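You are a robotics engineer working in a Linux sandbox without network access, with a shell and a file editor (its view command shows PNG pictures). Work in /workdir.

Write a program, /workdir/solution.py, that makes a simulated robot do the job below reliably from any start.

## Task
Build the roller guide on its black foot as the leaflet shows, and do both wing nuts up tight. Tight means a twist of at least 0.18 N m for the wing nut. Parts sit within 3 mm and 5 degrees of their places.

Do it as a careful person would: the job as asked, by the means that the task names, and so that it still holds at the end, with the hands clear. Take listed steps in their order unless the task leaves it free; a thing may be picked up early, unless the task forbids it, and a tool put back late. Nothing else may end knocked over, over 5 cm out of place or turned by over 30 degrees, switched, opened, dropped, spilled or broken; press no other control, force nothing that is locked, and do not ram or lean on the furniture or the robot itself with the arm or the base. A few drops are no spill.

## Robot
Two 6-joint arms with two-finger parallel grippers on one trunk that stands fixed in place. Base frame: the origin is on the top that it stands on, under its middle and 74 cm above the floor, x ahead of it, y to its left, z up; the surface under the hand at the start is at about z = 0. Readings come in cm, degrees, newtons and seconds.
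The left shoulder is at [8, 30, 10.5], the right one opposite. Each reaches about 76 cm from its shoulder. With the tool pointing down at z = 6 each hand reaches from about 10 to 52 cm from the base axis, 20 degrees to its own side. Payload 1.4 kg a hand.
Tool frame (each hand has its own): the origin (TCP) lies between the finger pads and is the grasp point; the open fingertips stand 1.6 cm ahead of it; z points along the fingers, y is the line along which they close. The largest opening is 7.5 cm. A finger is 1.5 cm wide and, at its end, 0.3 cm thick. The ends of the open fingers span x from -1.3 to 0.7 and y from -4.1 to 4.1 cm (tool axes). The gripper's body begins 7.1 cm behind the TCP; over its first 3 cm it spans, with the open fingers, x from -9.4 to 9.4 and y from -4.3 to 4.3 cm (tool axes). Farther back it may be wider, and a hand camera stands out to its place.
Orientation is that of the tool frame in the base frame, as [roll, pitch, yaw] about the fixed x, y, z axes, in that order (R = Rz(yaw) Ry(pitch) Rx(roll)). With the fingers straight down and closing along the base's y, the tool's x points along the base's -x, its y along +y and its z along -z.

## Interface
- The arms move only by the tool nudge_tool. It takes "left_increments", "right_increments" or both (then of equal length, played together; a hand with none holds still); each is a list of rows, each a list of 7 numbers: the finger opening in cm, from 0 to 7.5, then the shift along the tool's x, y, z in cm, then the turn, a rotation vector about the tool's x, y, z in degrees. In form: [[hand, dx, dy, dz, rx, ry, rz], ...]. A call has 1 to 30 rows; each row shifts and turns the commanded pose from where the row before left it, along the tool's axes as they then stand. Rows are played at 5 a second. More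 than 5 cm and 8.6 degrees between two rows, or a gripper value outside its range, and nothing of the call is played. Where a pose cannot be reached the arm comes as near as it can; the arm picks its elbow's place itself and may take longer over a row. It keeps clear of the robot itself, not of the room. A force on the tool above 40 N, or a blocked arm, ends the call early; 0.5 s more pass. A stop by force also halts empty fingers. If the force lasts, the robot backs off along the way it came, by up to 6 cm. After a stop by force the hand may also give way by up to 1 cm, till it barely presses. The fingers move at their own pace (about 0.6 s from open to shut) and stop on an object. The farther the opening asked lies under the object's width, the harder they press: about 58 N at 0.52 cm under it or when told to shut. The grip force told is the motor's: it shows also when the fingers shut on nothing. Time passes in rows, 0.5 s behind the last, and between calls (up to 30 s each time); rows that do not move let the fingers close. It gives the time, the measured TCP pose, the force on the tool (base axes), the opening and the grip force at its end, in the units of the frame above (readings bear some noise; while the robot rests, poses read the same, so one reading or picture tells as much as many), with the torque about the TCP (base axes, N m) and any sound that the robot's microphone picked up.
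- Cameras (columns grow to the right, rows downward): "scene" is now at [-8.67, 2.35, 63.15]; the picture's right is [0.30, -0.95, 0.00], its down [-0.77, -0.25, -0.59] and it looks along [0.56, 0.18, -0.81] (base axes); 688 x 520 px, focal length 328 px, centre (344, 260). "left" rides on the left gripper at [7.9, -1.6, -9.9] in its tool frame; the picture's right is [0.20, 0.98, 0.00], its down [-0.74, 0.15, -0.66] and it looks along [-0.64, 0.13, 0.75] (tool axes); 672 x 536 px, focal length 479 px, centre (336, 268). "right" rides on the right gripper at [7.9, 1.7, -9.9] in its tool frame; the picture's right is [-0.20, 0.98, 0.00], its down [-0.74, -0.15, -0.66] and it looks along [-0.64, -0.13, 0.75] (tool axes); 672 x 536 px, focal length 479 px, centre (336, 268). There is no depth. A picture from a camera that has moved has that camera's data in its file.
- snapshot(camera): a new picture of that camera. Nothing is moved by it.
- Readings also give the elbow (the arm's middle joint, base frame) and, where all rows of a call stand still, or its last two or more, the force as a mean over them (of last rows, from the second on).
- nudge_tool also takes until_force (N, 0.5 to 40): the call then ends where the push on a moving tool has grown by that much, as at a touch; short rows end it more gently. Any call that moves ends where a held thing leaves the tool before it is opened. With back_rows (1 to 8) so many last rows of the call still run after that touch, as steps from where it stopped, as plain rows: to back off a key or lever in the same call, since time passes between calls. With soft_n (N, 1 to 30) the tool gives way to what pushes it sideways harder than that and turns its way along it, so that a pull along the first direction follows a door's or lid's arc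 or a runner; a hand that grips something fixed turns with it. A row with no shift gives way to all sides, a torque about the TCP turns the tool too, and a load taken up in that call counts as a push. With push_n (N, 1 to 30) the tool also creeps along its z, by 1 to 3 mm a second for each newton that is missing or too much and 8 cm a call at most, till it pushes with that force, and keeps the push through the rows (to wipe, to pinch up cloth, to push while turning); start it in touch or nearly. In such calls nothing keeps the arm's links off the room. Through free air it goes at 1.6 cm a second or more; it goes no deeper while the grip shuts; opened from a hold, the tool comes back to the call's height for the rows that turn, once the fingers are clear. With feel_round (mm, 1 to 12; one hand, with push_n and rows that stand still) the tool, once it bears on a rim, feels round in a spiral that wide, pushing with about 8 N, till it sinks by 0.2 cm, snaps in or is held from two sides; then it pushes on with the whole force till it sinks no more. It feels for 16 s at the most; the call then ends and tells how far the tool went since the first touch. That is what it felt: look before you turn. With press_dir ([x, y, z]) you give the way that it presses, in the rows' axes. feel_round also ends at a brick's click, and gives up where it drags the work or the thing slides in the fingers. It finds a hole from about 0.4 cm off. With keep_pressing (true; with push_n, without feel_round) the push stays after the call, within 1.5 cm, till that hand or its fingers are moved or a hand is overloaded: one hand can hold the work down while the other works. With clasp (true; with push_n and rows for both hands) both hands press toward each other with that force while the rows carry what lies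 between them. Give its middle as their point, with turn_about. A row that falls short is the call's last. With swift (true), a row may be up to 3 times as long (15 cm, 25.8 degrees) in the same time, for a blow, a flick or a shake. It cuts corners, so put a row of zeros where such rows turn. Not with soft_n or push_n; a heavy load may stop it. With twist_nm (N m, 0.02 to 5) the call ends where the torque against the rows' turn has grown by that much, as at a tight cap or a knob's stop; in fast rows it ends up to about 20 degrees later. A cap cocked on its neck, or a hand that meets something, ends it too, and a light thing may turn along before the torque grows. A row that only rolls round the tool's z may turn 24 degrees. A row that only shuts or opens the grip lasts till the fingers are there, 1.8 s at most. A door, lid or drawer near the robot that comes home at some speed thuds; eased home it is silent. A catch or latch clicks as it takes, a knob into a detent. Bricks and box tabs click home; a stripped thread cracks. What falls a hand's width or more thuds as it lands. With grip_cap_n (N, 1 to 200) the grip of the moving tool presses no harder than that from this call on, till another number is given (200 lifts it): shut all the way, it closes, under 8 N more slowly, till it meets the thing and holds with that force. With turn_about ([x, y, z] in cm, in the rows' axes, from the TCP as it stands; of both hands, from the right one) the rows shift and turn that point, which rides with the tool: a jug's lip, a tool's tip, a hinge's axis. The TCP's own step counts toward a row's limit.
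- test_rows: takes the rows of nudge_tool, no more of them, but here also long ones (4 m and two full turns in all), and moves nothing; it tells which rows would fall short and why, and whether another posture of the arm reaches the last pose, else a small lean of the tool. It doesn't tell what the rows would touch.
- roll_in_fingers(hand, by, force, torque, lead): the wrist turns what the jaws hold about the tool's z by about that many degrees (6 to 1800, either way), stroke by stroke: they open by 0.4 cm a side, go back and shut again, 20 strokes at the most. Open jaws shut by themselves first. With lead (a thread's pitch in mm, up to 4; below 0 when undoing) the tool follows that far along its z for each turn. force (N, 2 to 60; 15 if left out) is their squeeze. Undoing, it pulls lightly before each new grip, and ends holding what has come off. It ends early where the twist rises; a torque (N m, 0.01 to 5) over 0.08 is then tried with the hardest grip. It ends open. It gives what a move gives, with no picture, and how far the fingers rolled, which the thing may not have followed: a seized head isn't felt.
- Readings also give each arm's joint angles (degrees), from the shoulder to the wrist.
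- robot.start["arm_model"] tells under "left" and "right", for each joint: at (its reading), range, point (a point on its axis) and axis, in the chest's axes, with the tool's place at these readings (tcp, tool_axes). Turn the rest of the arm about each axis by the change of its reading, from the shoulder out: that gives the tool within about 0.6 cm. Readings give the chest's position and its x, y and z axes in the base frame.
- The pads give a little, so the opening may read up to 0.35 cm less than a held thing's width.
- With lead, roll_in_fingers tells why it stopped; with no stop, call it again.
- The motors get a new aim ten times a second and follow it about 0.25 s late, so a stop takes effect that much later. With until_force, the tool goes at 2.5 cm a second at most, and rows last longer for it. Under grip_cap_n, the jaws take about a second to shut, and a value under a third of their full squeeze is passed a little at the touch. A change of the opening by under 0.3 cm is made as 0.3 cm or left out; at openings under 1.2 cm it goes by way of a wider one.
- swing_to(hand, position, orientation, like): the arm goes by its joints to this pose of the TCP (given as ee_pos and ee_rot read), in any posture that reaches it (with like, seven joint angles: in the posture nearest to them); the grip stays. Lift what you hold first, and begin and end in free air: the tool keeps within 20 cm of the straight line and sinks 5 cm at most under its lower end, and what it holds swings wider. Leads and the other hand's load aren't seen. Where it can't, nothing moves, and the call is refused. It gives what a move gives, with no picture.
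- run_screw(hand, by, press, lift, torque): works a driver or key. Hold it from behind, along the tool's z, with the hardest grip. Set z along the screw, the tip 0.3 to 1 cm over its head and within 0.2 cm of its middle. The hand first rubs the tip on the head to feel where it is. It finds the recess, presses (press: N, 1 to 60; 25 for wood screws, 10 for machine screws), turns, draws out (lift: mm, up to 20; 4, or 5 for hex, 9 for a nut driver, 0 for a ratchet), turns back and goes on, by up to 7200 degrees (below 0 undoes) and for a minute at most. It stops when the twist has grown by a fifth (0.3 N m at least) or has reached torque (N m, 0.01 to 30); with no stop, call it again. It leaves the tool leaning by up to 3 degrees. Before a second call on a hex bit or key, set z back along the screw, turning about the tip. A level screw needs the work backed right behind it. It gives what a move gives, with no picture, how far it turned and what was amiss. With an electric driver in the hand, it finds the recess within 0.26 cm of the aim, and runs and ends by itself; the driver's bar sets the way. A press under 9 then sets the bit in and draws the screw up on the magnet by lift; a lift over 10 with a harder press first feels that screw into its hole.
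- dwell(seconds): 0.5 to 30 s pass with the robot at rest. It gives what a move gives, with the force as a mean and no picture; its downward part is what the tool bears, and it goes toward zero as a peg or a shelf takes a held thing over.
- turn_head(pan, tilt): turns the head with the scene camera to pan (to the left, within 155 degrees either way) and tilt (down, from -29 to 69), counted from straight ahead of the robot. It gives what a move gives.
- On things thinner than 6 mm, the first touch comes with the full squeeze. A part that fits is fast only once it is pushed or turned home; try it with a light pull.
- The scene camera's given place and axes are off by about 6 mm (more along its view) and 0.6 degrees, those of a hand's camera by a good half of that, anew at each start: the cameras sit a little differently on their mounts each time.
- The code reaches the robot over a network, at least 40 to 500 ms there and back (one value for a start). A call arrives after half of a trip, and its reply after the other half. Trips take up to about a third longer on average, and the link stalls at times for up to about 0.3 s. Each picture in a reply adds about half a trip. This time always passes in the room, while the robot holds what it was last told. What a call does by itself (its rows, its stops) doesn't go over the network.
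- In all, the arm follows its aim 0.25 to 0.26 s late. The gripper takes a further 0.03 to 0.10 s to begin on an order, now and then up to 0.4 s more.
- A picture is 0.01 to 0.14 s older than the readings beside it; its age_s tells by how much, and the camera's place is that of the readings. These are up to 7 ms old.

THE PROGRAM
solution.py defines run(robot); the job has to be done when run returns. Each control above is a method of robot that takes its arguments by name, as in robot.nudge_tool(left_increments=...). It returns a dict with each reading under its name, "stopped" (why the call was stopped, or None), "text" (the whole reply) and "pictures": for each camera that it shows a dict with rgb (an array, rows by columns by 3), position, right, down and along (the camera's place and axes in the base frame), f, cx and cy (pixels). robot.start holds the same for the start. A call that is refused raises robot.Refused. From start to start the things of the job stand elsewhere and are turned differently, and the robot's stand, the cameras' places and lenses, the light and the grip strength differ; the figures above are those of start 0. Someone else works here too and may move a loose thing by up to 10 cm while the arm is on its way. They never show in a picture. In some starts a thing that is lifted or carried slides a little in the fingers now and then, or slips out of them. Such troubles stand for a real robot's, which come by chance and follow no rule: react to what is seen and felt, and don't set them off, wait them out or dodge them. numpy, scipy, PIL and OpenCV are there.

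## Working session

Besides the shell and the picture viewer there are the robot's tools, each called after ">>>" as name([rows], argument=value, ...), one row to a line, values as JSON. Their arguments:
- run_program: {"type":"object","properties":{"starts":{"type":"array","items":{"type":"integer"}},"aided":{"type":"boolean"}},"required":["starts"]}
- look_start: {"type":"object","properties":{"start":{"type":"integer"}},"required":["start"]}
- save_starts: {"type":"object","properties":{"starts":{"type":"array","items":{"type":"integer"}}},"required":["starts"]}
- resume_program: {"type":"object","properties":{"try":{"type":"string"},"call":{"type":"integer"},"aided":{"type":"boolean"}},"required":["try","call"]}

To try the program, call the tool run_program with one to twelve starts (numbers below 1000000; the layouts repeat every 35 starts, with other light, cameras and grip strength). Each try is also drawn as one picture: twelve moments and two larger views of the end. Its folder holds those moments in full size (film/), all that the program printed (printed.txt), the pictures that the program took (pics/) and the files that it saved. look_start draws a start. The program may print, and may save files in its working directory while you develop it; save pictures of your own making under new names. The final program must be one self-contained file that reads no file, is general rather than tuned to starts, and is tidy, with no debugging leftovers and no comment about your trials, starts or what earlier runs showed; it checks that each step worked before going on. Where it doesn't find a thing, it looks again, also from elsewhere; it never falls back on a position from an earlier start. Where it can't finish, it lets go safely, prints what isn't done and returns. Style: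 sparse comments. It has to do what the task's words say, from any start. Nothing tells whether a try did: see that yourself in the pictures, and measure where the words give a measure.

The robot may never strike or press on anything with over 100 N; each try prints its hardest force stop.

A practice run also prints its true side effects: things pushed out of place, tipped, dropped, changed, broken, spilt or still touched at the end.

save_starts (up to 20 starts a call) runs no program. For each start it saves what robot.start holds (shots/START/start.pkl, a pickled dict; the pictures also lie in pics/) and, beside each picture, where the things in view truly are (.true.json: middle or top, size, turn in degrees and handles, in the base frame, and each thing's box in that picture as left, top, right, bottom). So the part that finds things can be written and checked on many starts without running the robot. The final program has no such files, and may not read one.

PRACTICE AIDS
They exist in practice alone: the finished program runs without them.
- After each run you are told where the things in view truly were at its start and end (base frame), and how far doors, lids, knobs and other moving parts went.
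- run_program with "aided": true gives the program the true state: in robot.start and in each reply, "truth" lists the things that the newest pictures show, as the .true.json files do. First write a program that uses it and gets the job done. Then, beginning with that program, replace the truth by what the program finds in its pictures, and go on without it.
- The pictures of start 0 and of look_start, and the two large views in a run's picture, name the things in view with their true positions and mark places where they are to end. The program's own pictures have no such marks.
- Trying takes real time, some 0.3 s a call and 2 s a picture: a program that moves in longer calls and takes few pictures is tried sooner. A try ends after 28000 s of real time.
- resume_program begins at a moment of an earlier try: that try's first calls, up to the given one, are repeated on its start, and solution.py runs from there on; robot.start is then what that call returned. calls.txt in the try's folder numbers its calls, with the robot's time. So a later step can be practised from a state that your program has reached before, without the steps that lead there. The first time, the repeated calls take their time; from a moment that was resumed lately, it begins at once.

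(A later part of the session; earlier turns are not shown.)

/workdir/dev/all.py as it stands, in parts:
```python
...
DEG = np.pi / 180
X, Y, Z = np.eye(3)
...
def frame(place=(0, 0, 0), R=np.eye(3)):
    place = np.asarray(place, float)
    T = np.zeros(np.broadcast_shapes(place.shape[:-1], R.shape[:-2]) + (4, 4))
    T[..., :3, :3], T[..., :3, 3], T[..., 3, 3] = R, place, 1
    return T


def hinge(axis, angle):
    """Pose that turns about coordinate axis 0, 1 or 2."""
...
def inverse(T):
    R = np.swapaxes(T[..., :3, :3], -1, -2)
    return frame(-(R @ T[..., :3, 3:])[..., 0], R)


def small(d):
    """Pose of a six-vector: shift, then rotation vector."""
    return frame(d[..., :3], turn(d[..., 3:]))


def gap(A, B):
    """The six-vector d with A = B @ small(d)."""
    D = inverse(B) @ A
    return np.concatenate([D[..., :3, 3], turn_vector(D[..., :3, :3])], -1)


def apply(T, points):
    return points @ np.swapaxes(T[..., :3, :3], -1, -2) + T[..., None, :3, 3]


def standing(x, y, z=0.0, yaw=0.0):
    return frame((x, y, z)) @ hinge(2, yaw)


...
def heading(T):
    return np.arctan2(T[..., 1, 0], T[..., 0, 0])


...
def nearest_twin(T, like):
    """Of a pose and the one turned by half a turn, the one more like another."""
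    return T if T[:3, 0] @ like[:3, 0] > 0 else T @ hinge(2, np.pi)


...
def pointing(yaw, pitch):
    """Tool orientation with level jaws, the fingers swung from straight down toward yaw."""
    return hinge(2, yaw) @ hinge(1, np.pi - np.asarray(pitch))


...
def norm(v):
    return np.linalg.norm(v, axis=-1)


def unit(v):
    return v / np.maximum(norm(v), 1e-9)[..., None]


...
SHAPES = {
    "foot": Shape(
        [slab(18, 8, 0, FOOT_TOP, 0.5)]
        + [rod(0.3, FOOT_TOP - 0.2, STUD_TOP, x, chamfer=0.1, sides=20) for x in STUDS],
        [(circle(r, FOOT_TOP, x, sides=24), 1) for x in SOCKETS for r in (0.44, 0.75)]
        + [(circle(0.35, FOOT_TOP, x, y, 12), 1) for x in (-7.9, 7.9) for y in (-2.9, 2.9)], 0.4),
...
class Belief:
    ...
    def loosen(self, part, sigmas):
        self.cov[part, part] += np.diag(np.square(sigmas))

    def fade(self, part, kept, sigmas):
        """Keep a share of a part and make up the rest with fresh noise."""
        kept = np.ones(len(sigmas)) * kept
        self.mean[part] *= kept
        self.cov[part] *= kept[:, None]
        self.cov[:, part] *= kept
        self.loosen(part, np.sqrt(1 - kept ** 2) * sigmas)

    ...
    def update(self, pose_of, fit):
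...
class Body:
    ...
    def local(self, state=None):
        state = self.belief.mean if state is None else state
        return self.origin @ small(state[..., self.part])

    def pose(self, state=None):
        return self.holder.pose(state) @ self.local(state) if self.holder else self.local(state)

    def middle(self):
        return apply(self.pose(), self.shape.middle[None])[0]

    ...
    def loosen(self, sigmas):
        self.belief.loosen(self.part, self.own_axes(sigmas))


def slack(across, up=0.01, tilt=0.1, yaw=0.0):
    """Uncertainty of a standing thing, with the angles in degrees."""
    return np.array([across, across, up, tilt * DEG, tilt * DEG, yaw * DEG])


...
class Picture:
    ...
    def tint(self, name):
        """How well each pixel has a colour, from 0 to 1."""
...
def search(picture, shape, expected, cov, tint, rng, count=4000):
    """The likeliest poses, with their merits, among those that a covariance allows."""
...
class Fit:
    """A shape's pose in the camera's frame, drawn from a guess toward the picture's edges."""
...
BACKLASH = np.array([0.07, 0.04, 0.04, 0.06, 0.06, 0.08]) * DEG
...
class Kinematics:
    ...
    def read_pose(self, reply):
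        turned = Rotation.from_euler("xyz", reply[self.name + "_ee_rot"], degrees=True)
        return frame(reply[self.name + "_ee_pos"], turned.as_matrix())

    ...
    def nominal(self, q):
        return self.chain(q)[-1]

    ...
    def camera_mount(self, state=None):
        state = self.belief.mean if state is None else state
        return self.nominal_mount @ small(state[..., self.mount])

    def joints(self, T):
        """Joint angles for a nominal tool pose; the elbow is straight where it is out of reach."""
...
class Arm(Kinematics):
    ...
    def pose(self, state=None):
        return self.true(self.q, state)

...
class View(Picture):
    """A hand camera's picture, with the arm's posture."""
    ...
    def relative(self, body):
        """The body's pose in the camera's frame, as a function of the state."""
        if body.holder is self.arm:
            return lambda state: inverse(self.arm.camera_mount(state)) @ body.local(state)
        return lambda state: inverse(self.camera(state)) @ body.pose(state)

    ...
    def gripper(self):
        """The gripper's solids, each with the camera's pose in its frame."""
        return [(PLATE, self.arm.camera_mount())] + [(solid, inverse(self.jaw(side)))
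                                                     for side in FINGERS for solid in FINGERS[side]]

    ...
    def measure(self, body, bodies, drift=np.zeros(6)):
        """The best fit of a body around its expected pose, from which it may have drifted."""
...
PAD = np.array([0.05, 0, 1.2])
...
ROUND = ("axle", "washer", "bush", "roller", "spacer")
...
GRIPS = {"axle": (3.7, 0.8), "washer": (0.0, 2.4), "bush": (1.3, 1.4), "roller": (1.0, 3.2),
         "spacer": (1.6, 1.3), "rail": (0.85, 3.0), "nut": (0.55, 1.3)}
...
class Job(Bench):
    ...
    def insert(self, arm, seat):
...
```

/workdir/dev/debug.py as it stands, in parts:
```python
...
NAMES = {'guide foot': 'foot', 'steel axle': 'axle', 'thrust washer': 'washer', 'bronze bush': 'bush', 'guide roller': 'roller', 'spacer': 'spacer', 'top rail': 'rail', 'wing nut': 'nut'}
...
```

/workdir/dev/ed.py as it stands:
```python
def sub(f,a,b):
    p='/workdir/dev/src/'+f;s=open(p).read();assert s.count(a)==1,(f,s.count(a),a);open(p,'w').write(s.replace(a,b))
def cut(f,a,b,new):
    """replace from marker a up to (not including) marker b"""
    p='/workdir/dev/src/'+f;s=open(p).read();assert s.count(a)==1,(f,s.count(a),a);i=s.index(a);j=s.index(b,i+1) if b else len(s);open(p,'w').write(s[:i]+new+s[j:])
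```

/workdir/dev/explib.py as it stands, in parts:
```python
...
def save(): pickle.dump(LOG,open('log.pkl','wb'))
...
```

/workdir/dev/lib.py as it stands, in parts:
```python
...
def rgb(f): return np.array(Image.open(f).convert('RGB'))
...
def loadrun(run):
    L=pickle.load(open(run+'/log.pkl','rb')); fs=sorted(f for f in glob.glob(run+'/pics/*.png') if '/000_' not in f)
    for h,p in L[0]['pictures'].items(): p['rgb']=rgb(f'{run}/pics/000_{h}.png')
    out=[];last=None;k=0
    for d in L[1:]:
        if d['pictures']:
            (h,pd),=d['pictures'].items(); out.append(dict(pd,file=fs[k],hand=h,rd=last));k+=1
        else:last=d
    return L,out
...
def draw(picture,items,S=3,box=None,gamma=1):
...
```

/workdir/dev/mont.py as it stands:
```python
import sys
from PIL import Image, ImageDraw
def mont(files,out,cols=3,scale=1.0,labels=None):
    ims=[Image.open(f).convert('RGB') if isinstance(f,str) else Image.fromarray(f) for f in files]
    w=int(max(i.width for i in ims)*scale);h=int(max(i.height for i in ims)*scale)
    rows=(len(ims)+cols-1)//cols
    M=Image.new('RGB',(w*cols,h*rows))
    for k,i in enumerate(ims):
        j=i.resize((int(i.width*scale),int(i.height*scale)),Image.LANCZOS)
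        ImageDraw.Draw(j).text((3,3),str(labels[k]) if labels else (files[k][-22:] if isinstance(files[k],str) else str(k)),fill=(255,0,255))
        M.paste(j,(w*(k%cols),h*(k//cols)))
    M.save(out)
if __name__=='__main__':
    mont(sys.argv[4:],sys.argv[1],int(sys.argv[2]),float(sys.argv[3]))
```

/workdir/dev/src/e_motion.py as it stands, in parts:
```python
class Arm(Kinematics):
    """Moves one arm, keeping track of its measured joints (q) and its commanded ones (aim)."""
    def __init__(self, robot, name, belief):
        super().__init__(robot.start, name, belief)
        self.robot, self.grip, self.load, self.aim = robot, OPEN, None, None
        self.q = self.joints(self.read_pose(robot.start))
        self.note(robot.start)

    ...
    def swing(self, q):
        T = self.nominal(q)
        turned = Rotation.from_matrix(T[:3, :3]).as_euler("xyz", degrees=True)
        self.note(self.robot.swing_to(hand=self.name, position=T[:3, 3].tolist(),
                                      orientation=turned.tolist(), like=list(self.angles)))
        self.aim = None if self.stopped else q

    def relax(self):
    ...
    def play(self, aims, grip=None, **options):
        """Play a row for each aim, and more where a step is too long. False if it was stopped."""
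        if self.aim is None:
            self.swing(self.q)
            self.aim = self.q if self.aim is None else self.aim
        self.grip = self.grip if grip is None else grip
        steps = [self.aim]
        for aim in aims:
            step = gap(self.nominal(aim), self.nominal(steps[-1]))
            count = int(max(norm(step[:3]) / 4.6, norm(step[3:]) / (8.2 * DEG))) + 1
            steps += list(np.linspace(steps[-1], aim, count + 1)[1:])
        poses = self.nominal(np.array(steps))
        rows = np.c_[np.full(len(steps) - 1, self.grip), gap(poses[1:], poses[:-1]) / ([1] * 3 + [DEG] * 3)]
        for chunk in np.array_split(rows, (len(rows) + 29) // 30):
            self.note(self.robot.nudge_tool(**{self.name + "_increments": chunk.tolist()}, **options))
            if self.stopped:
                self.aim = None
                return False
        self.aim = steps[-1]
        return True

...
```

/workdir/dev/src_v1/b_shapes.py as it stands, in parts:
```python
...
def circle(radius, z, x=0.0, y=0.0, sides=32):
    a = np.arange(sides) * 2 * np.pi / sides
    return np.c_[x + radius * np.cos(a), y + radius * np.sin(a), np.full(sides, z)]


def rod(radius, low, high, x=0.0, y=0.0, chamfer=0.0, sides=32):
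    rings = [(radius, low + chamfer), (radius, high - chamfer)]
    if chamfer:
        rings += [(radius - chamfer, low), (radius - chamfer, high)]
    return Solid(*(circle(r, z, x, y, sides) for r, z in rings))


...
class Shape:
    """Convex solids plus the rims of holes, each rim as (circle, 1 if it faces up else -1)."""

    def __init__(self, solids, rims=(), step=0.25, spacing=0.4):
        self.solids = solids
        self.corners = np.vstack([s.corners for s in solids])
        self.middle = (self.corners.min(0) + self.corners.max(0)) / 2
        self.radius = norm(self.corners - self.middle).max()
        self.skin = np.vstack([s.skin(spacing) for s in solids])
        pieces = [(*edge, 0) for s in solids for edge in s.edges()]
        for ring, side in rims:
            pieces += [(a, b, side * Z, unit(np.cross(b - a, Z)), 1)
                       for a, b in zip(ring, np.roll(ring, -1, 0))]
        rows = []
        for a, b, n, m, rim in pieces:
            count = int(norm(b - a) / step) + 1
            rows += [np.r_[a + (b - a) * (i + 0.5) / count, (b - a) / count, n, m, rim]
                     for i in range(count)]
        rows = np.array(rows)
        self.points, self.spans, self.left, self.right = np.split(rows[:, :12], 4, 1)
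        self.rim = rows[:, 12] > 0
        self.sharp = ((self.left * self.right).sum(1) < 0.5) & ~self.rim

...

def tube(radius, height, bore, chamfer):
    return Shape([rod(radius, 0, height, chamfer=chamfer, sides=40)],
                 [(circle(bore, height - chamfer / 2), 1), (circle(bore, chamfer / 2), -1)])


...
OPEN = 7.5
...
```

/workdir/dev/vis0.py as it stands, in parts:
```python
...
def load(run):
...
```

```bash
cd /workdir; cat >> dev/lib.py <<'E'

import types as _types
_mod = _types.ModuleType('job'); sys.modules['job'] = _mod
for _k, _v in list(globals().items()):
    if isinstance(_v, type): setattr(_mod, _k, _v)
class _U(pickle.Unpickler):
    def persistent_load(s, k): return None
def state(path): return _U(open(path,'rb')).load()
def viewat(run,n,job):
    f=glob.glob(f'{run}/pics/{n:03d}_*.png')[0]; d=json.load(open(f[:-3]+'json')); return f,d
E
python - <<'E'
import sys; sys.path.insert(0,'dev')
from lib import *
j=state('runs/021_start9/state237.pkl')
for b in j.built: print(b.kind, b.local()[:3,3], b.local()[:2,2]/DEG, apply(b.local(),5.2*Z[None])[0] if b.kind=='axle' else '')
print(viewat('runs/021_start9',256,j))
j=state('runs/021_start9/state845.pkl')
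for b in j.built: print(b.kind, b.local()[:3,3], b.local()[:2,2]/DEG, apply(b.local(),5.2*Z[None])[0] if b.kind=='axle' else '')
E
```

```text
axle [-3.612 -0.02   0.403] [ 1.076 -0.79 ] [-3.515 -0.092  5.602]
axle [0.01  0.    0.405] [0.087 0.091] [0.018 0.008 5.605]
axle [3.58  0.031 0.402] [ 0.181 -0.38 ] [ 3.596 -0.003  5.602]
washer [-3.6   -0.048  1.598] [ 0.003 -0.056] 
washer [-0.07  -0.015  1.602] [-0.181 -0.029] 
washer [ 3.554 -0.014  1.61 ] [-0.169 -0.063] 
bush [-3.565 -0.042  1.908] [-0.192  0.01 ] 
bush [-0.021 -0.005  1.906] [-0.167 -0.087] 
bush [ 3.606 -0.001  1.9  ] [-0.07 -0.13] Traceback (most recent call last):
  File "<stdin>", line 5, in <module>
  File "/workdir/dev/lib.py", line 45, in viewat
    f=glob.glob(f'{run}/pics/{n:03d}_*.png')[0]; d=json.load(open(f[:-3]+'json')); return f,d
      ~~~~~~~~~~~~~~~~~~~~~~~~~~~~~~~~~~~~~~^^^
IndexError: list index out of range
```

```bash
cd /workdir; ls runs/021_start9/pics | grep png | sort -n | sed -n '90,104p' | tr '\n' ' '; sed -n '250,258p' runs/021_start9/calls.txt | cut -c1-120; python - <<'E'
import sys; sys.path.insert(0,'dev')
from lib import *
j=state('runs/021_start9/state845.pkl')
for b in j.built[:3]: print(b.kind, b.local()[:3,3], b.local()[:2,2]/DEG, apply(b.local(),5.2*Z[None])[0] if b.kind=='axle' else '')
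E
```

```text
296_left.png 301_left.png 303_left.png 314_left.png 316_left.png 328_left.png 339_left.png 352_left.png 354_left.png 365_left.png 367_left.png 379_left.png 381_left.png 385_left.png 387_left.png 250 417.1 s nudge_tool
251 417.4 s snapshot
252 419.6 s nudge_tool
253 421.6 s nudge_tool
254 423.9 s nudge_tool
255 426.5 s nudge_tool
256 426.8 s snapshot
257 428.9 s nudge_tool
258 429.1 s snapshot
axle [-3.612 -0.02   0.403] [ 0.897 -0.409] [-3.53  -0.057  5.603]
axle [0.01  0.    0.405] [0.134 0.074] [0.022 0.007 5.605]
axle [3.579 0.032 0.402] [ 0.199 -0.396] [ 3.597 -0.004  5.602]
```

```bash
cd /workdir; python - <<'E'
p='dev/lib.py';s=open(p).read()
s=s.replace("fs=sorted(f for f in glob.glob(run+'/pics/*.png') if '/000_' not in f)","fs=sorted((f for f in glob.glob(run+'/pics/*.png') if '/000_' not in f),key=lambda f:int(f.split('/')[-1].split('_')[0]))")
s=s.replace("out.append(dict(pd,file=fs[k],hand=h,rd=last))","out.append(dict(pd,file=fs[k],hand=h,rd=last,n=d['n'],truth=d.get('truth')))")
s=s[:s.index('def viewat')]+"def shot(run,n): return next(d for d in loadrun(run)[1] if d['n']==n)\n"
open(p,'w').write(s)
E
python - <<'E'
import sys; sys.path.insert(0,'dev')
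from lib import *
ims=[]
for n in (249,251,256,842):
    d=shot('runs/021_start9',n); ims.append(rgb(d['file'])[130:536,120:620])
Image.fromarray(np.vstack([np.hstack(ims[:2]),np.hstack(ims[2:])])).save('v.png')
E
```

```text
(no output)
```

View /workdir/v.png

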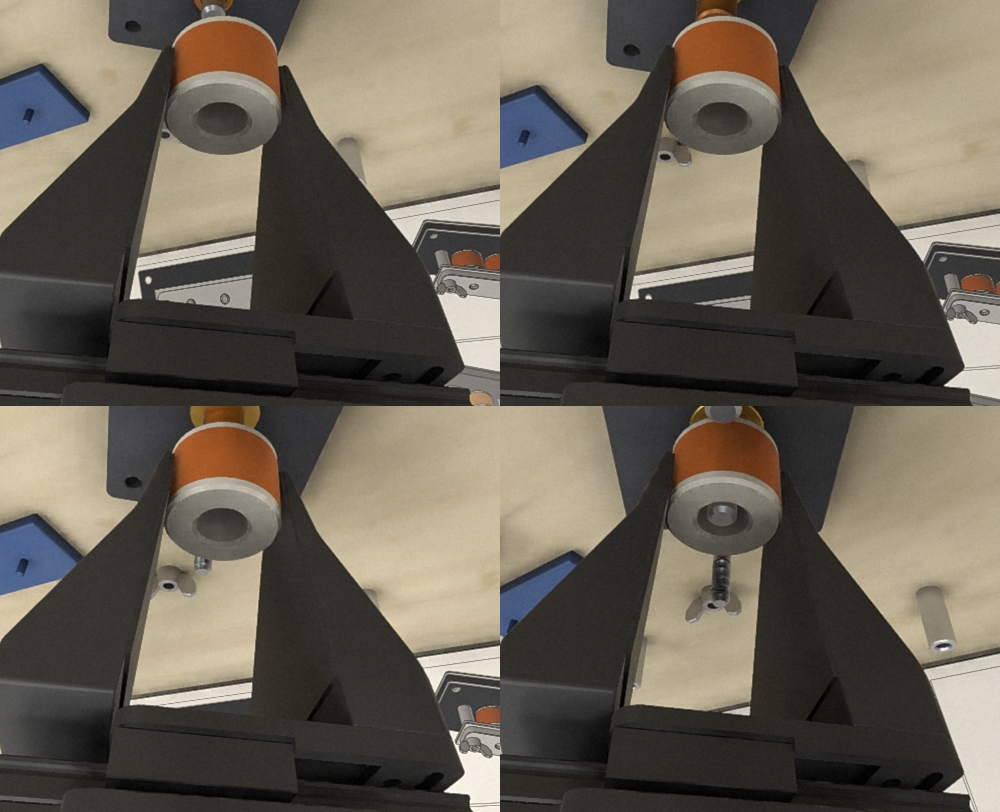

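```bash
cd /workdir; cat > dev/t23.py <<'E'
import sys; sys.path.insert(0,'dev')
from lib import *
j=state('runs/021_start9/state237.pkl'); a=j.arms[0]
ims=[]
for n,op in ((251,3.09),(243,4.8)):
    d=shot('runs/021_start9',n); v=View(dict(d,rgb=rgb(d['file'])),a,op)
    T=inverse(a.camera_mount())@inverse(frame(1.0*Z)@pointing(0,10*DEG)@frame(-PAD))
    cov=np.diag(np.array([.3,.3,.3,3*DEG,3*DEG,0])**2)
    f=max((Fit(v,SHAPES['roller'],T,cov,v.gripper(),g) for _,g in search(v,SHAPES['roller'],T,cov,v.tint('orange'),np.random.default_rng(0))),key=lambda f:f.score)
    print(f.score,f.pose[:3,3])
    ims.append(cv2.resize(draw(v,[(SHAPES['roller'],f.pose,v.gripper())],S=650,gamma=.7),(650,650)))
Image.fromarray(np.hstack(ims)).save('v.png')
E
python dev/t23.py
```

```text
0.8290167834181679 [ 0.268 -2.494 14.863]
0.8138562801443995 [-0.017 -2.495 14.982]
```

View /workdir/v.png

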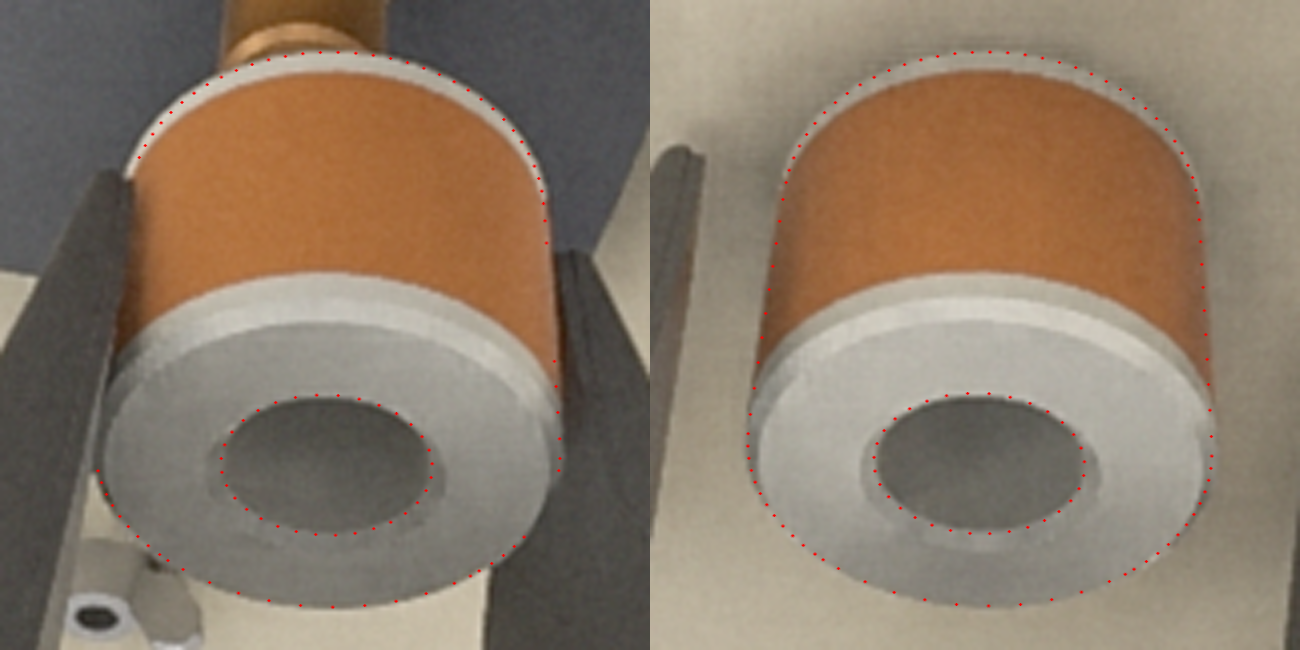

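```bash
cd /workdir; python - <<'E'
import sys; sys.path.insert(0,'dev')
from lib import *
j=state('runs/021_start9/state237.pkl'); a=j.arms[0]
L=pickle.load(open('runs/021_start9/log.pkl','rb'))
for d in L:
    if 276<=d['n']<=297 and d['call']=='nudge_tool':
        q=a.joints(a.read_pose(d)); rows=np.array(d['kw']['left_increments'])
        print(d['n'],(q/DEG).round(2),d['left_ee_pos'],len(rows),d['left_contact_force'])
E
grep -E "sunk|miss|aim|TRUE|STOP|SETB|plan" runs/021_start2/printed.txt | tail -22 | cut -c1-150
```

```text
276 [-47.86  26.25  65.66  82.25  -2.1  -17.87] [30.39, 1.96, 8.95] 5 [-0.4, 1.2, 0.4]
278 [-47.82  26.04  66.33  81.79  -2.09 -17.82] [30.35, 2.05, 8.79] 6 [1.5, -0.8, 0.9]
279 [-47.7   25.99  66.51  81.32  -1.68 -17.79] [30.4, 1.93, 8.74] 6 [2.1, -2.3, 0.1]
280 [-47.61  25.84  66.96  80.83  -1.74 -17.79] [30.47, 1.97, 8.63] 6 [2.3, -4.0, 1.3]
281 [-47.59  25.74  67.49  80.65  -1.55 -17.79] [30.33, 2.06, 8.47] 6 [-1.2, 0.8, -0.2]
282 [-47.55  25.57  67.94  80.53  -1.38 -17.65] [30.22, 2.16, 8.39] 6 [-0.7, 0.2, -0.8]
283 [-47.46  25.48  68.26  79.58  -1.4  -17.63] [30.45, 2.01, 8.29] 6 [2.8, -3.3, 0.0]
284 [-47.38  25.38  68.77  79.38  -0.8  -17.56] [30.26, 2.04, 8.14] 6 [3.8, -3.7, 1.0]
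285 [-47.25  25.14  69.48  78.88  -0.7  -17.54] [30.23, 2.15, 7.98] 6 [0.6, -2.0, -0.4]
286 [-47.24  25.28  69.62  78.8   -0.64 -17.53] [30.2, 2.17, 7.84] 6 [-0.8, -0.7, 3.5]
287 [-47.78  25.74  66.6   81.69  -2.02 -17.68] [30.31, 2.11, 8.86] 4 [-1.2, 1.6, -0.4]
289 [-47.63  25.69  67.05  80.92  -1.82 -17.62] [30.43, 2.04, 8.69] 6 [-0.2, 0.0, -1.4]
290 [-47.56  25.36  67.81  80.48  -1.82 -17.64] [30.37, 2.18, 8.56] 6 [0.9, -1.0, -0.4]
291 [-47.59  25.23  68.17  79.74  -1.88 -17.66] [30.47, 2.06, 8.47] 6 [1.2, -0.8, -0.6]
292 [-47.47  25.15  68.58  79.07  -1.78 -17.62] [30.58, 2.02, 8.34] 6 [-0.8, 0.9, -2.0]
293 [-47.48  25.1   68.84  78.92  -1.65 -17.64] [30.51, 2.03, 8.26] 6 [1.8, -1.7, 0.1]
294 [-47.42  24.9   69.28  78.71  -1.74 -17.58] [30.49, 2.15, 8.19] 6 [1.0, -1.2, -0.2]
295 [-47.41  24.76  69.85  78.32  -1.2  -17.57] [30.32, 2.12, 8.04] 6 [3.3, -4.1, 0.9]
296 [-47.35  24.58  70.24  77.89  -1.16 -17.51] [30.35, 2.13, 7.98] 6 [0.7, -3.4, 0.7]
297 [-47.36  24.73  70.46  77.83  -1.16 -17.52] [30.29, 2.19, 7.79] 6 [-3.6, 3.1, 1.0]
801 1269    miss [-4.2 12.5 74.7 -0.2 -1.3]
803 1271    miss [-2.8 12.9 58.8 -0.4 -1.2]
811 1286 aim (np.float64(1.2185185629972957), 7)
812 1288 sunk [ -7.   24.4  49.3 -12.5  12. ] [-0.5  1.5  0. ]
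814 1291    miss [-7.9 20.8 38.7  0.5 -1.7]
816 1294    miss [-5.7  9.7 63.2  0.1 -0.6]
824 1308 aim (np.float64(1.7354302133767652), 7)
825 1311 sunk [ -5.3  32.   46.3 -13.6  13.1] [ 0.1 -1.6 -0.5]
827 1315    miss [-6.8 22.1 38.   0.2 -2.1]
829 1317    miss [-5.8 11.8 61.3 -0.1 -0.8]
837 1332 aim (np.float64(1.6888378551530514), 7)
838 1333 sunk [ -8.3  27.8  48.9 -13.5  13.5] [ 2.5 -3.7  0. ]
840 1337    miss [-7.3 21.  38.7  0.4 -1.7]
842 1339    miss [-5.2 11.4 63.1  0.1 -0.8]
850 1353 aim (np.float64(1.6847119294209434), 7)
851 1356 sunk [ -4.   30.3  48.1 -12.6  13.4] [ 1.  -1.8 -1.1]
853 1360    miss [-7.7 22.9 35.7  0.5 -2.6]
856 1363 TRUE roller foot [39.1, 12.3] 86.00
858 1366 TRUE roller foot [39.1, 12.3] 86.00
860 1369 TRUE roller foot [39.1, 12.3] 86.00
860 1369 SETBACK the roller is not at its seat
861 1374 SETBACK the left arm was stopped: left hand out of reach, approached as far as the arm can
```

```bash
cd /workdir; cat > dev/t24.py <<'E'
import sys; sys.path.insert(0,'dev')
from lib import *
for run in sys.argv[1:]:
    j=state(sorted(glob.glob(run+'/state*.pkl'))[0]); a=j.arms[0]
    L=pickle.load(open(run+'/log.pkl','rb'))
    C=None; out=[]
    for d in L[1:]:
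        kw=d['kw']
        if d['call']=='swing_to' and kw['hand']=='left' and 'refused' not in d:
            C=frame(kw['position'],Rotation.from_euler('xyz',kw['orientation'],degrees=True).as_matrix()); print('swing',d['n'])
        if d['call']=='nudge_tool' and 'left_increments' in kw:
            for r in kw['left_increments']: C=C@small(np.array(r[1:])*([1]*3+[DEG]*3))
            T=a.read_pose(d); out.append(np.r_[d['n'],(a.joints(T)-a.joints(C))/DEG,(T[:3,3]-C[:3,3])])
            t=[k for k in d if 'reach' in k or 'short' in k]
            if t: print(d['n'],t,d[t[0]])
    out=np.array(out)
    for ch in np.array_split(out,14): print(int(ch[0,0]),np.median(ch[:,1:],0).round(2))
E
python dev/t24.py runs/021_start2 runs/021_start9
```

```text
swing 1
861 ['left hand out of reach, approached as far as the arm can'] row 16 (row 16: joint 4 at its end (1 is at the shoulder); short by 2.1 cm and 7.0 degrees)
2 [-0.05 -0.13 -0.06  0.58 -0.06 -0.06 -0.03  0.08  0.07]
82 [-0.14 -0.35 -0.03  0.45 -0.   -0.13 -0.1  -0.08  0.24]
156 [-0.21 -0.41  0.17  0.24 -0.01 -0.08 -0.15 -0.06  0.05]
229 [-0.27 -0.19  0.32  0.31  0.15 -0.08 -0.32 -0.06 -0.04]
294 [-0.38 -0.04  0.58  0.4   0.36 -0.2  -0.58 -0.06 -0.28]
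351 [-0.59 -0.15  0.65  0.34  0.47 -0.34 -0.69 -0.17 -0.28]
408 [-0.78 -0.21  0.56  0.67  0.62 -0.54 -0.86 -0.25 -0.19]
466 [-1.02 -0.19  0.48  0.88  0.74 -0.78 -1.06 -0.37 -0.19]
523 [-1.36 -0.45  1.08  0.93  0.74 -0.99 -1.41 -0.37 -0.29]
580 [-1.43 -0.39  1.14  1.32  0.72 -1.23 -1.71 -0.29 -0.51]
635 [-1.35 -0.56  1.17  0.9   0.73 -1.1  -1.44 -0.35 -0.26]
692 [-1.36 -0.41  0.98  1.05  0.8  -1.04 -1.44 -0.39 -0.27]
749 [-1.25 -0.4   1.24  1.35  0.93 -1.   -1.53 -0.26 -0.42]
805 [-1.35 -0.5   1.57  1.12  1.01 -1.11 -1.91 -0.23 -0.52]
swing 1
2 [-0.   -0.04 -0.14  0.9   0.05 -0.01 -0.04  0.02  0.07]
83 [ 0.18  0.01 -0.08  0.87 -0.18  0.1   0.02  0.2   0.04]
153 [ 0.2  -0.47 -0.17  0.54  0.01  0.11  0.04  0.12  0.47]
231 [ 0.09 -0.14  0.32  0.61 -0.1   0.03 -0.12  0.31 -0.03]
295 [ 0.02 -0.22  0.38  0.54  0.06  0.01 -0.3   0.22  0.01]
353 [-0.11 -0.26  0.23  0.67  0.62 -0.17 -0.44  0.09  0.04]
409 [-0.25 -0.38  0.45  0.77  0.41 -0.26 -0.56  0.17  0.05]
464 [-0.24 -0.18  0.13  1.06  0.51 -0.18 -0.56  0.17  0.05]
519 [-0.1  -0.11  0.19  0.84  0.49 -0.03 -0.45  0.18  0.01]
573 [-0.04 -0.5   0.86  0.4   0.17  0.07 -0.46  0.31 -0.09]
630 [-0.04 -0.7   1.21  0.15 -0.03  0.01 -0.37  0.44 -0.07]
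688 [-0.03 -0.5   1.27 -0.35 -0.07  0.06 -0.25  0.3  -0.21]
748 [-0.21 -0.65  1.54 -0.75  0.16 -0.06 -0.36  0.16 -0.17]
809 [-0.13 -1.13  1.39 -0.82 -0.14 -0.04 -0.19  0.16 -0.11]
```

```bash
cd /workdir; cat > dev/t25.py <<'E'
import sys; sys.path.insert(0,'dev')
from lib import *
def test(L,a,f):
    C=None; out=[]
    for d in L[1:860]:
        kw=d['kw']
        if d['call']=='swing_to' and kw['hand']=='left' and 'refused' not in d:
            C=frame(kw['position'],Rotation.from_euler('xyz',kw['orientation'],degrees=True).as_matrix())
        if d['call']=='nudge_tool' and 'left_increments' in kw:
            for T in f(np.array(kw['left_increments'])[:,1:]): C=C@T
            T=a.read_pose(d); out.append((a.joints(T)-a.joints(C))/DEG)
    return np.array([np.median(c,0) for c in np.array_split(np.array(out),10)]).std(0).round(2)
S=np.array([1]*3+[DEG]*3)
H={'plain':lambda r:small(r*S),'r2':lambda r:small(r.round(2)*S),'r1':lambda r:small(r.round(1)*S),'r21':lambda r:small(np.c_[r[:,:3].round(2),r[:,3:].round(1)]*S),
 'r3':lambda r:small(r.round(3)*S)}
for t in (.005,.01,.02,.05):
    H['dz%g'%t]=lambda r,t=t:small(r*S*((norm(r[:,:3])>t)|(norm(r[:,3:])>t))[:,None])
    H['dzr%g'%t]=lambda r,t=t:small(np.c_[r[:,:3],r[:,3:]*(norm(r[:,3:])>t)[:,None]]*S)
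for run in sys.argv[1:]:
    j=state(sorted(glob.glob(run+'/state*.pkl'))[0]); a=j.arms[0]
    L=pickle.load(open(run+'/log.pkl','rb'))
    for k,f in H.items(): print(k,test(L,a,f))
E
python dev/t25.py runs/021_start2 runs/021_start9
```

```text
plain [0.51 0.15 0.49 0.35 0.36 0.44]
r2 [0.04 0.25 0.1  0.22 0.25 0.04]
r1 [7.39 5.42 3.82 6.02 3.62 4.62]
r21 [1.4  2.09 3.31 3.11 2.63 1.47]
r3 [0.49 0.17 0.51 0.34 0.37 0.41]
dz0.005 [0.51 0.15 0.49 0.35 0.36 0.44]
dzr0.005 [0.51 0.15 0.48 0.35 0.36 0.44]
dz0.01 [0.51 0.15 0.49 0.35 0.36 0.44]
dzr0.01 [0.52 0.16 0.49 0.35 0.35 0.43]
dz0.02 [0.51 0.15 0.49 0.35 0.36 0.44]
dzr0.02 [0.52 0.17 0.51 0.32 0.34 0.44]
dz0.05 [0.52 0.1  0.48 0.35 0.34 0.44]
dzr0.05 [0.55 0.09 0.43 0.47 0.3  0.35]
plain [0.12 0.24 0.55 0.55 0.27 0.1 ]
r2 [0.06 0.23 0.13 0.07 0.28 0.1 ]
r1 [ 4.27  6.05 14.05 11.16  1.94  6.44]
r21 [1.12 0.97 1.34 1.41 2.26 1.34]
r3 [0.14 0.23 0.53 0.54 0.27 0.11]
dz0.005 [0.12 0.24 0.55 0.55 0.27 0.1 ]
dzr0.005 [0.12 0.24 0.55 0.55 0.28 0.09]
dz0.01 [0.12 0.24 0.55 0.55 0.27 0.1 ]
dzr0.01 [0.12 0.23 0.54 0.54 0.27 0.1 ]
dz0.02 [0.12 0.24 0.55 0.55 0.27 0.1 ]
dzr0.02 [0.13 0.25 0.57 0.57 0.27 0.09]
dz0.05 [0.12 0.2  0.55 0.55 0.27 0.1 ]
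dzr0.05 [0.16 0.16 0.45 0.44 0.22 0.11]
```

```bash
cd /workdir
cd dev; python - <<'E'
from ed import *
sub('e_motion.py','''        self.aim = None if self.stopped else q
''','''        self.aim, self.commanded = None if self.stopped else q, T
''')
sub('e_motion.py','''            self.aim = self.q if self.aim is None else self.aim
''','''            self.aim = self.joints(self.commanded)
''')
sub('e_motion.py','''        poses = self.nominal(np.array(steps))
        rows = np.c_[np.full(len(steps) - 1, self.grip), gap(poses[1:], poses[:-1]) / ([1] * 3 + [DEG] * 3)]
        for chunk in np.array_split(rows, (len(rows) + 29) // 30):
''','''        rows, units = [], np.repeat([1, DEG], 3)
        for pose in self.nominal(np.array(steps[1:])):
            # The robot takes two decimals; what is rounded off goes into the next row.
            rows.append(np.r_[self.grip, gap(pose, self.commanded) / units].round(2))
            self.commanded = self.commanded @ small(rows[-1][1:] * units)
        for chunk in np.array_split(rows, (len(rows) + 29) // 30):
''')
sub('e_motion.py','''        self.robot, self.grip, self.load, self.aim = robot, OPEN, None, None
''','''        self.robot, self.grip = robot, OPEN
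        self.load = self.aim = self.commanded = None
''')
sub('b_shapes.py','''    """Convex solids plus the rims of holes, each rim as (circle, 1 if it faces up else -1)."""
''','''    """Convex solids plus rims, each as (circle, 1, -1 or 0 as it faces up, down or outward)."""
''')
sub('b_shapes.py','''            pieces += [(a, b, side * Z, unit(np.cross(b - a, Z)), 1)
                       for a, b in zip(ring, np.roll(ring, -1, 0))]
''','''            for a, b in zip(ring, np.roll(ring, -1, 0)):
                out = unit(np.cross(b - a, Z))
                pieces.append((a, b, side * Z, out, 1) if side else (a, b, out, np.sign(a[2] - self.middle[2]) * Z, 1))
''')
sub('b_shapes.py','''def tube(radius, height, bore, chamfer):
    return Shape([rod(radius, 0, height, chamfer=chamfer, sides=40)],
                 [(circle(bore, height - chamfer / 2), 1), (circle(bore, chamfer / 2), -1)])
''','''def tube(radius, height, bore, chamfer, bands=()):
    return Shape([rod(radius, 0, height, chamfer=chamfer, sides=40)],
                 [(circle(bore, height - chamfer / 2), 1), (circle(bore, chamfer / 2), -1)]
                 + [(circle(radius, z), 0) for z in bands])
''')
E
cd ..; cat > dev/t26.py <<'E'
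import sys,copy; sys.path.insert(0,'dev')
from lib import *
run='runs/021_start9'
j=state(run+'/state845.pkl'); a=j.arms[0]; B=j.belief
L,P=loadrun(run); P=[d for d in P if 249<=d['n']<=840][::9]
m0,c0=B.mean.copy(),B.cov.copy(); cams=[]
for d in P:
    B.mean,B.cov=m0.copy(),c0.copy(); B.fade(a.lash,0,BACKLASH); j.foot.loosen(slack(.05,0,0,.3))
    v=View(dict(d,rgb=rgb(d['file'])),a,3.09)
    f=[t for t in d['truth'] if t['name']=='guide foot'][0]; F=nearest_twin(standing(*f['centre'][:2],0,f['yaw']*DEG),j.foot.pose())
    r=max((t for t in d['truth'] if t['name']=='guide roller'),key=lambda t:t['centre'][2]); p=apply(inverse(F),np.array([r['centre']]))[0]
    b=j.built[-1]; b.origin=frame(p-1.3*Z)@inverse(small(B.mean[b.part]))
    fit=v.measure(j.foot,j.bodies); B.update(v.relative(j.foot),fit)
    cams.append((v,v.relative(j.foot)(B.mean),p))
def tube2(R,H,ch,bore,bz,bands): return Shape([rod(R,0,H,chamfer=ch,sides=40)],[(circle(bore,H-bz),1)]+[(circle(R,z),0) for z in bands])
def ev(sh):
    E=[];S=[];T2=[]
    for v,F,p in cams:
        T=F@frame(p-1.3*Z); f=Fit(v,sh,T,np.diag(np.array([.3,.3,.3,2*DEG,2*DEG,0])**2),v.gripper(),reaches=(6,4,3,2))
        Q=inverse(F)@f.pose; E.append(apply(Q,1.3*Z[None])[0]-p); S.append(f.score); T2.append(Q[:2,2]/DEG)
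    return (np.mean(E,0)*10).round(1),(np.std(E,0)*10).round(1),np.mean(T2,0).round(1),round(np.mean(S),3)
print(len(cams),'old',ev(tube2(1.6,2.6,.06,.73,.03,())))
for ch in (.06,.1,.14):
  for bore,bz in ((.73,.03),(.72,.1)):
    for bands in ((),(.25,2.35),(.3,2.3)):
        print(ch,bore,bz,bands,ev(tube2(1.6,2.6,ch,bore,bz,bands)))
E
python dev/t26.py
```

```text
10 old (array([-0.8, -0.3, -1.1]), array([0.4, 0.4, 0.3]), array([0.5, 0. ]), np.float64(0.84))
0.06 0.73 0.03 () (array([-0.8, -0.3, -1.1]), array([0.4, 0.4, 0.3]), array([0.5, 0. ]), np.float64(0.84))
0.06 0.73 0.03 (0.25, 2.35) (array([-0.7, -0.2, -1. ]), array([0.4, 0.4, 0.3]), array([ 0.4, -0.3]), np.float64(0.846))
0.06 0.73 0.03 (0.3, 2.3) (array([-0.1, -0.2, -0.5]), array([0.4, 0.3, 0.3]), array([-0.2, -0.3]), np.float64(0.905))
0.06 0.72 0.1 () (array([-0.2, -0.2, -0.4]), array([0.4, 0.3, 0.3]), array([-1.5, -0.8]), np.float64(0.933))
0.06 0.72 0.1 (0.25, 2.35) (array([-0.3, -0.1, -0.6]), array([0.8, 0.5, 1. ]), array([ 0.3, -0.1]), np.float64(0.847))
0.06 0.72 0.1 (0.3, 2.3) (array([ 0.1, -0.1, -0.2]), array([0.4, 0.3, 0.3]), array([-0.1, -0.3]), np.float64(0.94))
0.1 0.73 0.03 () (array([-0.1, -0.1, -0.4]), array([0.4, 0.3, 0.3]), array([ 0.9, -0.1]), np.float64(0.773))
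0.1 0.73 0.03 (0.25, 2.35) (array([ 0. , -0.1, -0.2]), array([0.5, 0.4, 0.6]), array([ 0.1, -0.3]), np.float64(0.781))
0.1 0.73 0.03 (0.3, 2.3) (array([ 0.5, -0. ,  0.2]), array([0.4, 0.3, 0.3]), array([-0.2, -0.3]), np.float64(0.88))
0.1 0.72 0.1 () (array([ 0.8, -0. ,  0.6]), array([0.4, 0.3, 0.3]), array([-0.5, -0.2]), np.float64(0.932))
0.1 0.72 0.1 (0.25, 2.35) (array([0.3, 0. , 0.1]), array([0.7, 0.5, 1. ]), array([ 0.1, -0.2]), np.float64(0.795))
0.1 0.72 0.1 (0.3, 2.3) (array([ 0.6, -0. ,  0.5]), array([0.4, 0.3, 0.3]), array([-0.3, -0.3]), np.float64(0.946))
0.14 0.73 0.03 () (array([-0. , -0.1, -0.1]), array([1. , 0.5, 1. ]), array([1.6, 0. ]), np.float64(0.683))
0.14 0.73 0.03 (0.25, 2.35) (array([0.6, 0.1, 0.4]), array([0.6, 0.5, 0.9]), array([ 0.5, -0.3]), np.float64(0.699))
0.14 0.73 0.03 (0.3, 2.3) (array([0.9, 0.1, 0.8]), array([0.4, 0.4, 0.3]), array([-0.5, -0.4]), np.float64(0.794))
0.14 0.72 0.1 () (array([1.2, 0. , 1.3]), array([0.9, 0.5, 0.9]), array([-0.2,  0. ]), np.float64(0.932))
0.14 0.72 0.1 (0.25, 2.35) (array([1.1, 0.2, 1. ]), array([0.8, 0.6, 1.1]), array([ 0. , -0.2]), np.float64(0.712))
0.14 0.72 0.1 (0.3, 2.3) (array([1.2, 0.1, 1.1]), array([0.4, 0.4, 0.3]), array([-0.5, -0.4]), np.float64(0.886))
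```

```bash
cd /workdir; cat > dev/t26.py <<'E'
import sys,copy; sys.path.insert(0,'dev')
from lib import *
data={}
for run,st in (('runs/021_start9','state1006'),('runs/021_start2',None),('runs/021_start15',None)):
    sts=sorted(glob.glob(run+'/state*.pkl'),key=lambda f:int(f.split('state')[-1][:-4]))
    j=state(sts[-1]); B=j.belief
    L,P=loadrun(run); m0,c0=B.mean.copy(),B.cov.copy(); o0=j.foot.origin.copy(); cnt={}
    for d in P:
        if d['hand']=='scene' or not d['truth']: continue
        a=j.arms[d['hand']=='right']; w=d['rd'][a.name+'_width']
        if a not in j.calibrated or d['rd'][a.name+'_grasp_force']<20: continue
        f=[t for t in d['truth'] if t['name']=='guide foot']
        if not f: continue
        f=f[0]; B.mean,B.cov=m0.copy(),c0.copy(); j.foot.origin=o0
        F=nearest_twin(standing(*f['centre'][:2],0,f['yaw']*DEG),j.foot.pose())
        tcp=np.array(d['rd'][a.name+'_ee_pos'])
        if norm((tcp-F[:3,3])[:2])>9: continue
        r=min((t for t in d['truth'] if t['name'] in NAMES and t['name']!='guide foot' and t['centre'][2]>4.0),key=lambda t:norm(t['centre']-tcp),default=None)
        if not r or norm(r['centre']-tcp)>4 or r['tilt']>3: continue
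        k=NAMES[r['name']]; cnt[k]=cnt.get(k,0)+1
        if cnt[k]>9: continue
        B.fade(a.lash,0,BACKLASH); j.foot.loosen(slack(.3,0,0,2))
        v=View(dict(d,rgb=rgb(d['file'])),a,w); p=apply(inverse(F),np.array([r['centre']]))[0]
        bs=[b for b in j.built if list(GRIPS).index(b.kind)<list(GRIPS).index(k)]
        fit=v.measure(j.foot,bs)
        if fit.score<.6: continue
        B.update(v.relative(j.foot),fit)
        data.setdefault(k,[]).append((v,v.relative(j.foot)(B.mean),p,(r['yaw']*DEG-heading(F))*(k not in ROUND),v.gripper()))
def ev(k,sh):
    E=[];S=[];T2=[]
    for v,F,p,yaw,g in data[k]:
        T=F@frame(p-sh.middle)@hinge(2,yaw); f=Fit(v,sh,T,np.diag(np.array([.2,.2,.2,2*DEG,2*DEG,0])**2),g,reaches=(6,4,3,2))
        Q=inverse(F)@f.pose; e=apply(Q,sh.middle[None])[0]-p; E.append(e@(inverse(F)[:3,:3])); S.append(f.score)
    return (np.mean(E,0)*10).round(1),(np.std(E,0)*10).round(1),round(np.mean(S),3)
def tube2(R,H,ch,bore,bz,bands=()): return Shape([rod(R,0,H,chamfer=ch,sides=40)],[(circle(bore,H-bz),1)]+[(circle(R,z),0) for z in bands])
for k in data: print(k,len(data[k]),ev(k,SHAPES[k]))
print(ev('roller',tube2(1.6,2.6,.07,.72,.1,(.3,2.3))))
for k,R,H,b in (('bush',.7,2.8,.43),('spacer',.65,3.2,.33),('washer',1.2,.3,.43)):
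  for ch in (.02,.05,.08,.11):
    print(k,ch,*[(bz,)+ev(k,tube2(R,H,ch,b,bz)) for bz in (.0,.05,.1)])
for ch in (.06,.09,.12,.15): print('axle',ch,ev('axle',Shape([rod(0.4, 0, 5.4, chamfer=ch)])))
E
python dev/t26.py 2>&1 | sed 's/array//g;s/np.float64//g;s/  */ /g'
```

```text
(no output)
```

```bash
cd /workdir; python dev/t26.py 2>&1 | tail -5; echo rc $?; free -g | head -2; ls runs/021_start*/pics | wc -l
```

```text
rc 0
               total        used        free      shared  buff/cache   available
Mem:               3           0           3           0           0           3
1227
```

```bash
cd /workdir; sed -i 's/if cnt\[k\]>9: continue/if cnt[k]>7: continue/; s/^        data.setdefault/        v.colour=v.rgb=None; v.edge_maps={}\n        data.setdefault/' dev/t26.py; python dev/t26.py 2>&1 | sed 's/array//g;s/np.float64//g;s/  */ /g'; echo ${PIPESTATUS[0]}
```

```text
axle 20 (([ 0.1, -0.1, -0.2]), ([0.4, 0.4, 0.6]), (0.853))
washer 21 (([ 0. , -0.1, 1.1]), ([0.3, 0.4, 0.9]), (0.842))
bush 21 (([ 0. , -0.3, 0.5]), ([0.4, 0.5, 0.7]), (0.898))
roller 18 (([0.1, 0.1, 1.8]), ([0.3, 0.4, 0.9]), (0.761))
spacer 12 (([ 0.3, 0.1, -0.3]), ([0.3, 0.3, 0.6]), (0.862))
rail 3 (([-0. , -0.2, -0.1]), ([0.3, 0.1, 0.8]), (0.841))
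(([0.2, 0.1, 0.2]), ([0.4, 0.4, 0.6]), (0.83))
bush 0.02 (0.0, ([ 0. , -0.5, 3.1]), ([0.4, 0.5, 0.7]), (0.89)) (0.05, ([ 0.1, -0.4, 1.2]), ([0.4, 0.5, 0.5]), (0.928)) (0.1, ([ 0.1, -0.4, 1.2]), ([0.4, 0.5, 0.5]), (0.928))
bush 0.05 (0.0, ([-0. , -0.4, 1.8]), ([0.4, 0.5, 0.7]), (0.868)) (0.05, ([ 0.1, -0.3, 0.6]), ([0.4, 0.5, 0.4]), (0.937)) (0.1, ([ 0.1, -0.3, 0.6]), ([0.4, 0.5, 0.4]), (0.937))
bush 0.08 (0.0, ([-0. , -0.3, 0.3]), ([0.4, 0.5, 1.2]), (0.839)) (0.05, ([ 0. , -0.3, 0. ]), ([0.4, 0.5, 0.5]), (0.932)) (0.1, ([ 0. , -0.3, 0. ]), ([0.4, 0.5, 0.5]), (0.932))
bush 0.11 (0.0, ([-0.1, -0.2, -1.2]), ([0.4, 0.5, 2. ]), (0.834)) (0.05, ([ 0. , -0.2, -0.6]), ([0.4, 0.5, 0.7]), (0.921)) (0.1, ([ 0. , -0.2, -0.6]), ([0.4, 0.5, 0.7]), (0.921))
spacer 0.02 (0.0, ([0.3, 0.1, 0.4]), ([0.3, 0.3, 0.6]), (0.857)) (0.05, ([0.3, 0.1, 0.5]), ([0.3, 0.3, 0.6]), (0.935)) (0.1, ([0.3, 0.1, 0.5]), ([0.3, 0.3, 0.6]), (0.935))
spacer 0.05 (0.0, ([ 0.3, 0.2, -1.4]), ([0.3, 0.3, 0.7]), (0.831)) (0.05, ([ 0.3, 0.2, -0.3]), ([0.3, 0.3, 0.6]), (0.944)) (0.1, ([ 0.3, 0.2, -0.3]), ([0.3, 0.3, 0.6]), (0.944))
spacer 0.08 (0.0, ([ 0.3, 0.1, -2.1]), ([0.3, 0.3, 2.2]), (0.794)) (0.05, ([ 0.2, 0.1, -0.4]), ([0.4, 0.3, 1.2]), (0.925)) (0.1, ([ 0.2, 0.1, -0.4]), ([0.4, 0.3, 1.2]), (0.925))
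spacer 0.11 (0.0, ([ 0.3, -0.1, -1.3]), ([0.3, 0.3, 3.1]), (0.819)) (0.05, ([ 0.2, -0. , -0.8]), ([0.3, 0.3, 1. ]), (0.902)) (0.1, ([ 0.2, -0. , -0.8]), ([0.3, 0.3, 1. ]), (0.902))
washer 0.02 (0.0, ([ 0. , -0.1, 1.3]), ([0.3, 0.4, 1. ]), (0.834)) (0.05, ([0.1, 0.1, 1.4]), ([0.3, 0.4, 0.9]), (0.891)) (0.1, ([0.1, 0.1, 1.4]), ([0.3, 0.4, 0.9]), (0.891))
washer 0.05 (0.0, ([0. , 0.1, 0.8]), ([0.3, 0.4, 1.1]), (0.799)) (0.05, ([0.1, 0.3, 1.1]), ([0.3, 0.3, 1. ]), (0.897)) (0.1, ([0.1, 0.3, 1.1]), ([0.3, 0.3, 1. ]), (0.897))
washer 0.08 (0.0, ([0. , 0.3, 0.4]), ([0.3, 0.3, 1.1]), (0.803)) (0.05, ([0.1, 0.4, 0.6]), ([0.3, 0.3, 0.9]), (0.904)) (0.1, ([0.1, 0.4, 0.6]), ([0.3, 0.3, 0.9]), (0.904))
washer 0.11 (0.0, ([0. , 0.4, 0.1]), ([0.3, 0.3, 1. ]), (0.808)) (0.05, ([0.1, 0.5, 0.2]), ([0.3, 0.4, 0.9]), (0.903)) (0.1, ([0.1, 0.5, 0.2]), ([0.3, 0.4, 0.9]), (0.903))
axle 0.06 (([ 0.1, -0.2, 0. ]), ([0.4, 0.4, 0.6]), (0.843))
axle 0.09 (([ 0.1, -0.1, -0.1]), ([0.4, 0.4, 0.6]), (0.852))
axle 0.12 (([ 0.1, -0.1, -0.2]), ([0.4, 0.4, 0.6]), (0.853))
axle 0.15 (([ 0.1, -0.1, -0.3]), ([0.4, 0.4, 0.6]), (0.848))
0
```

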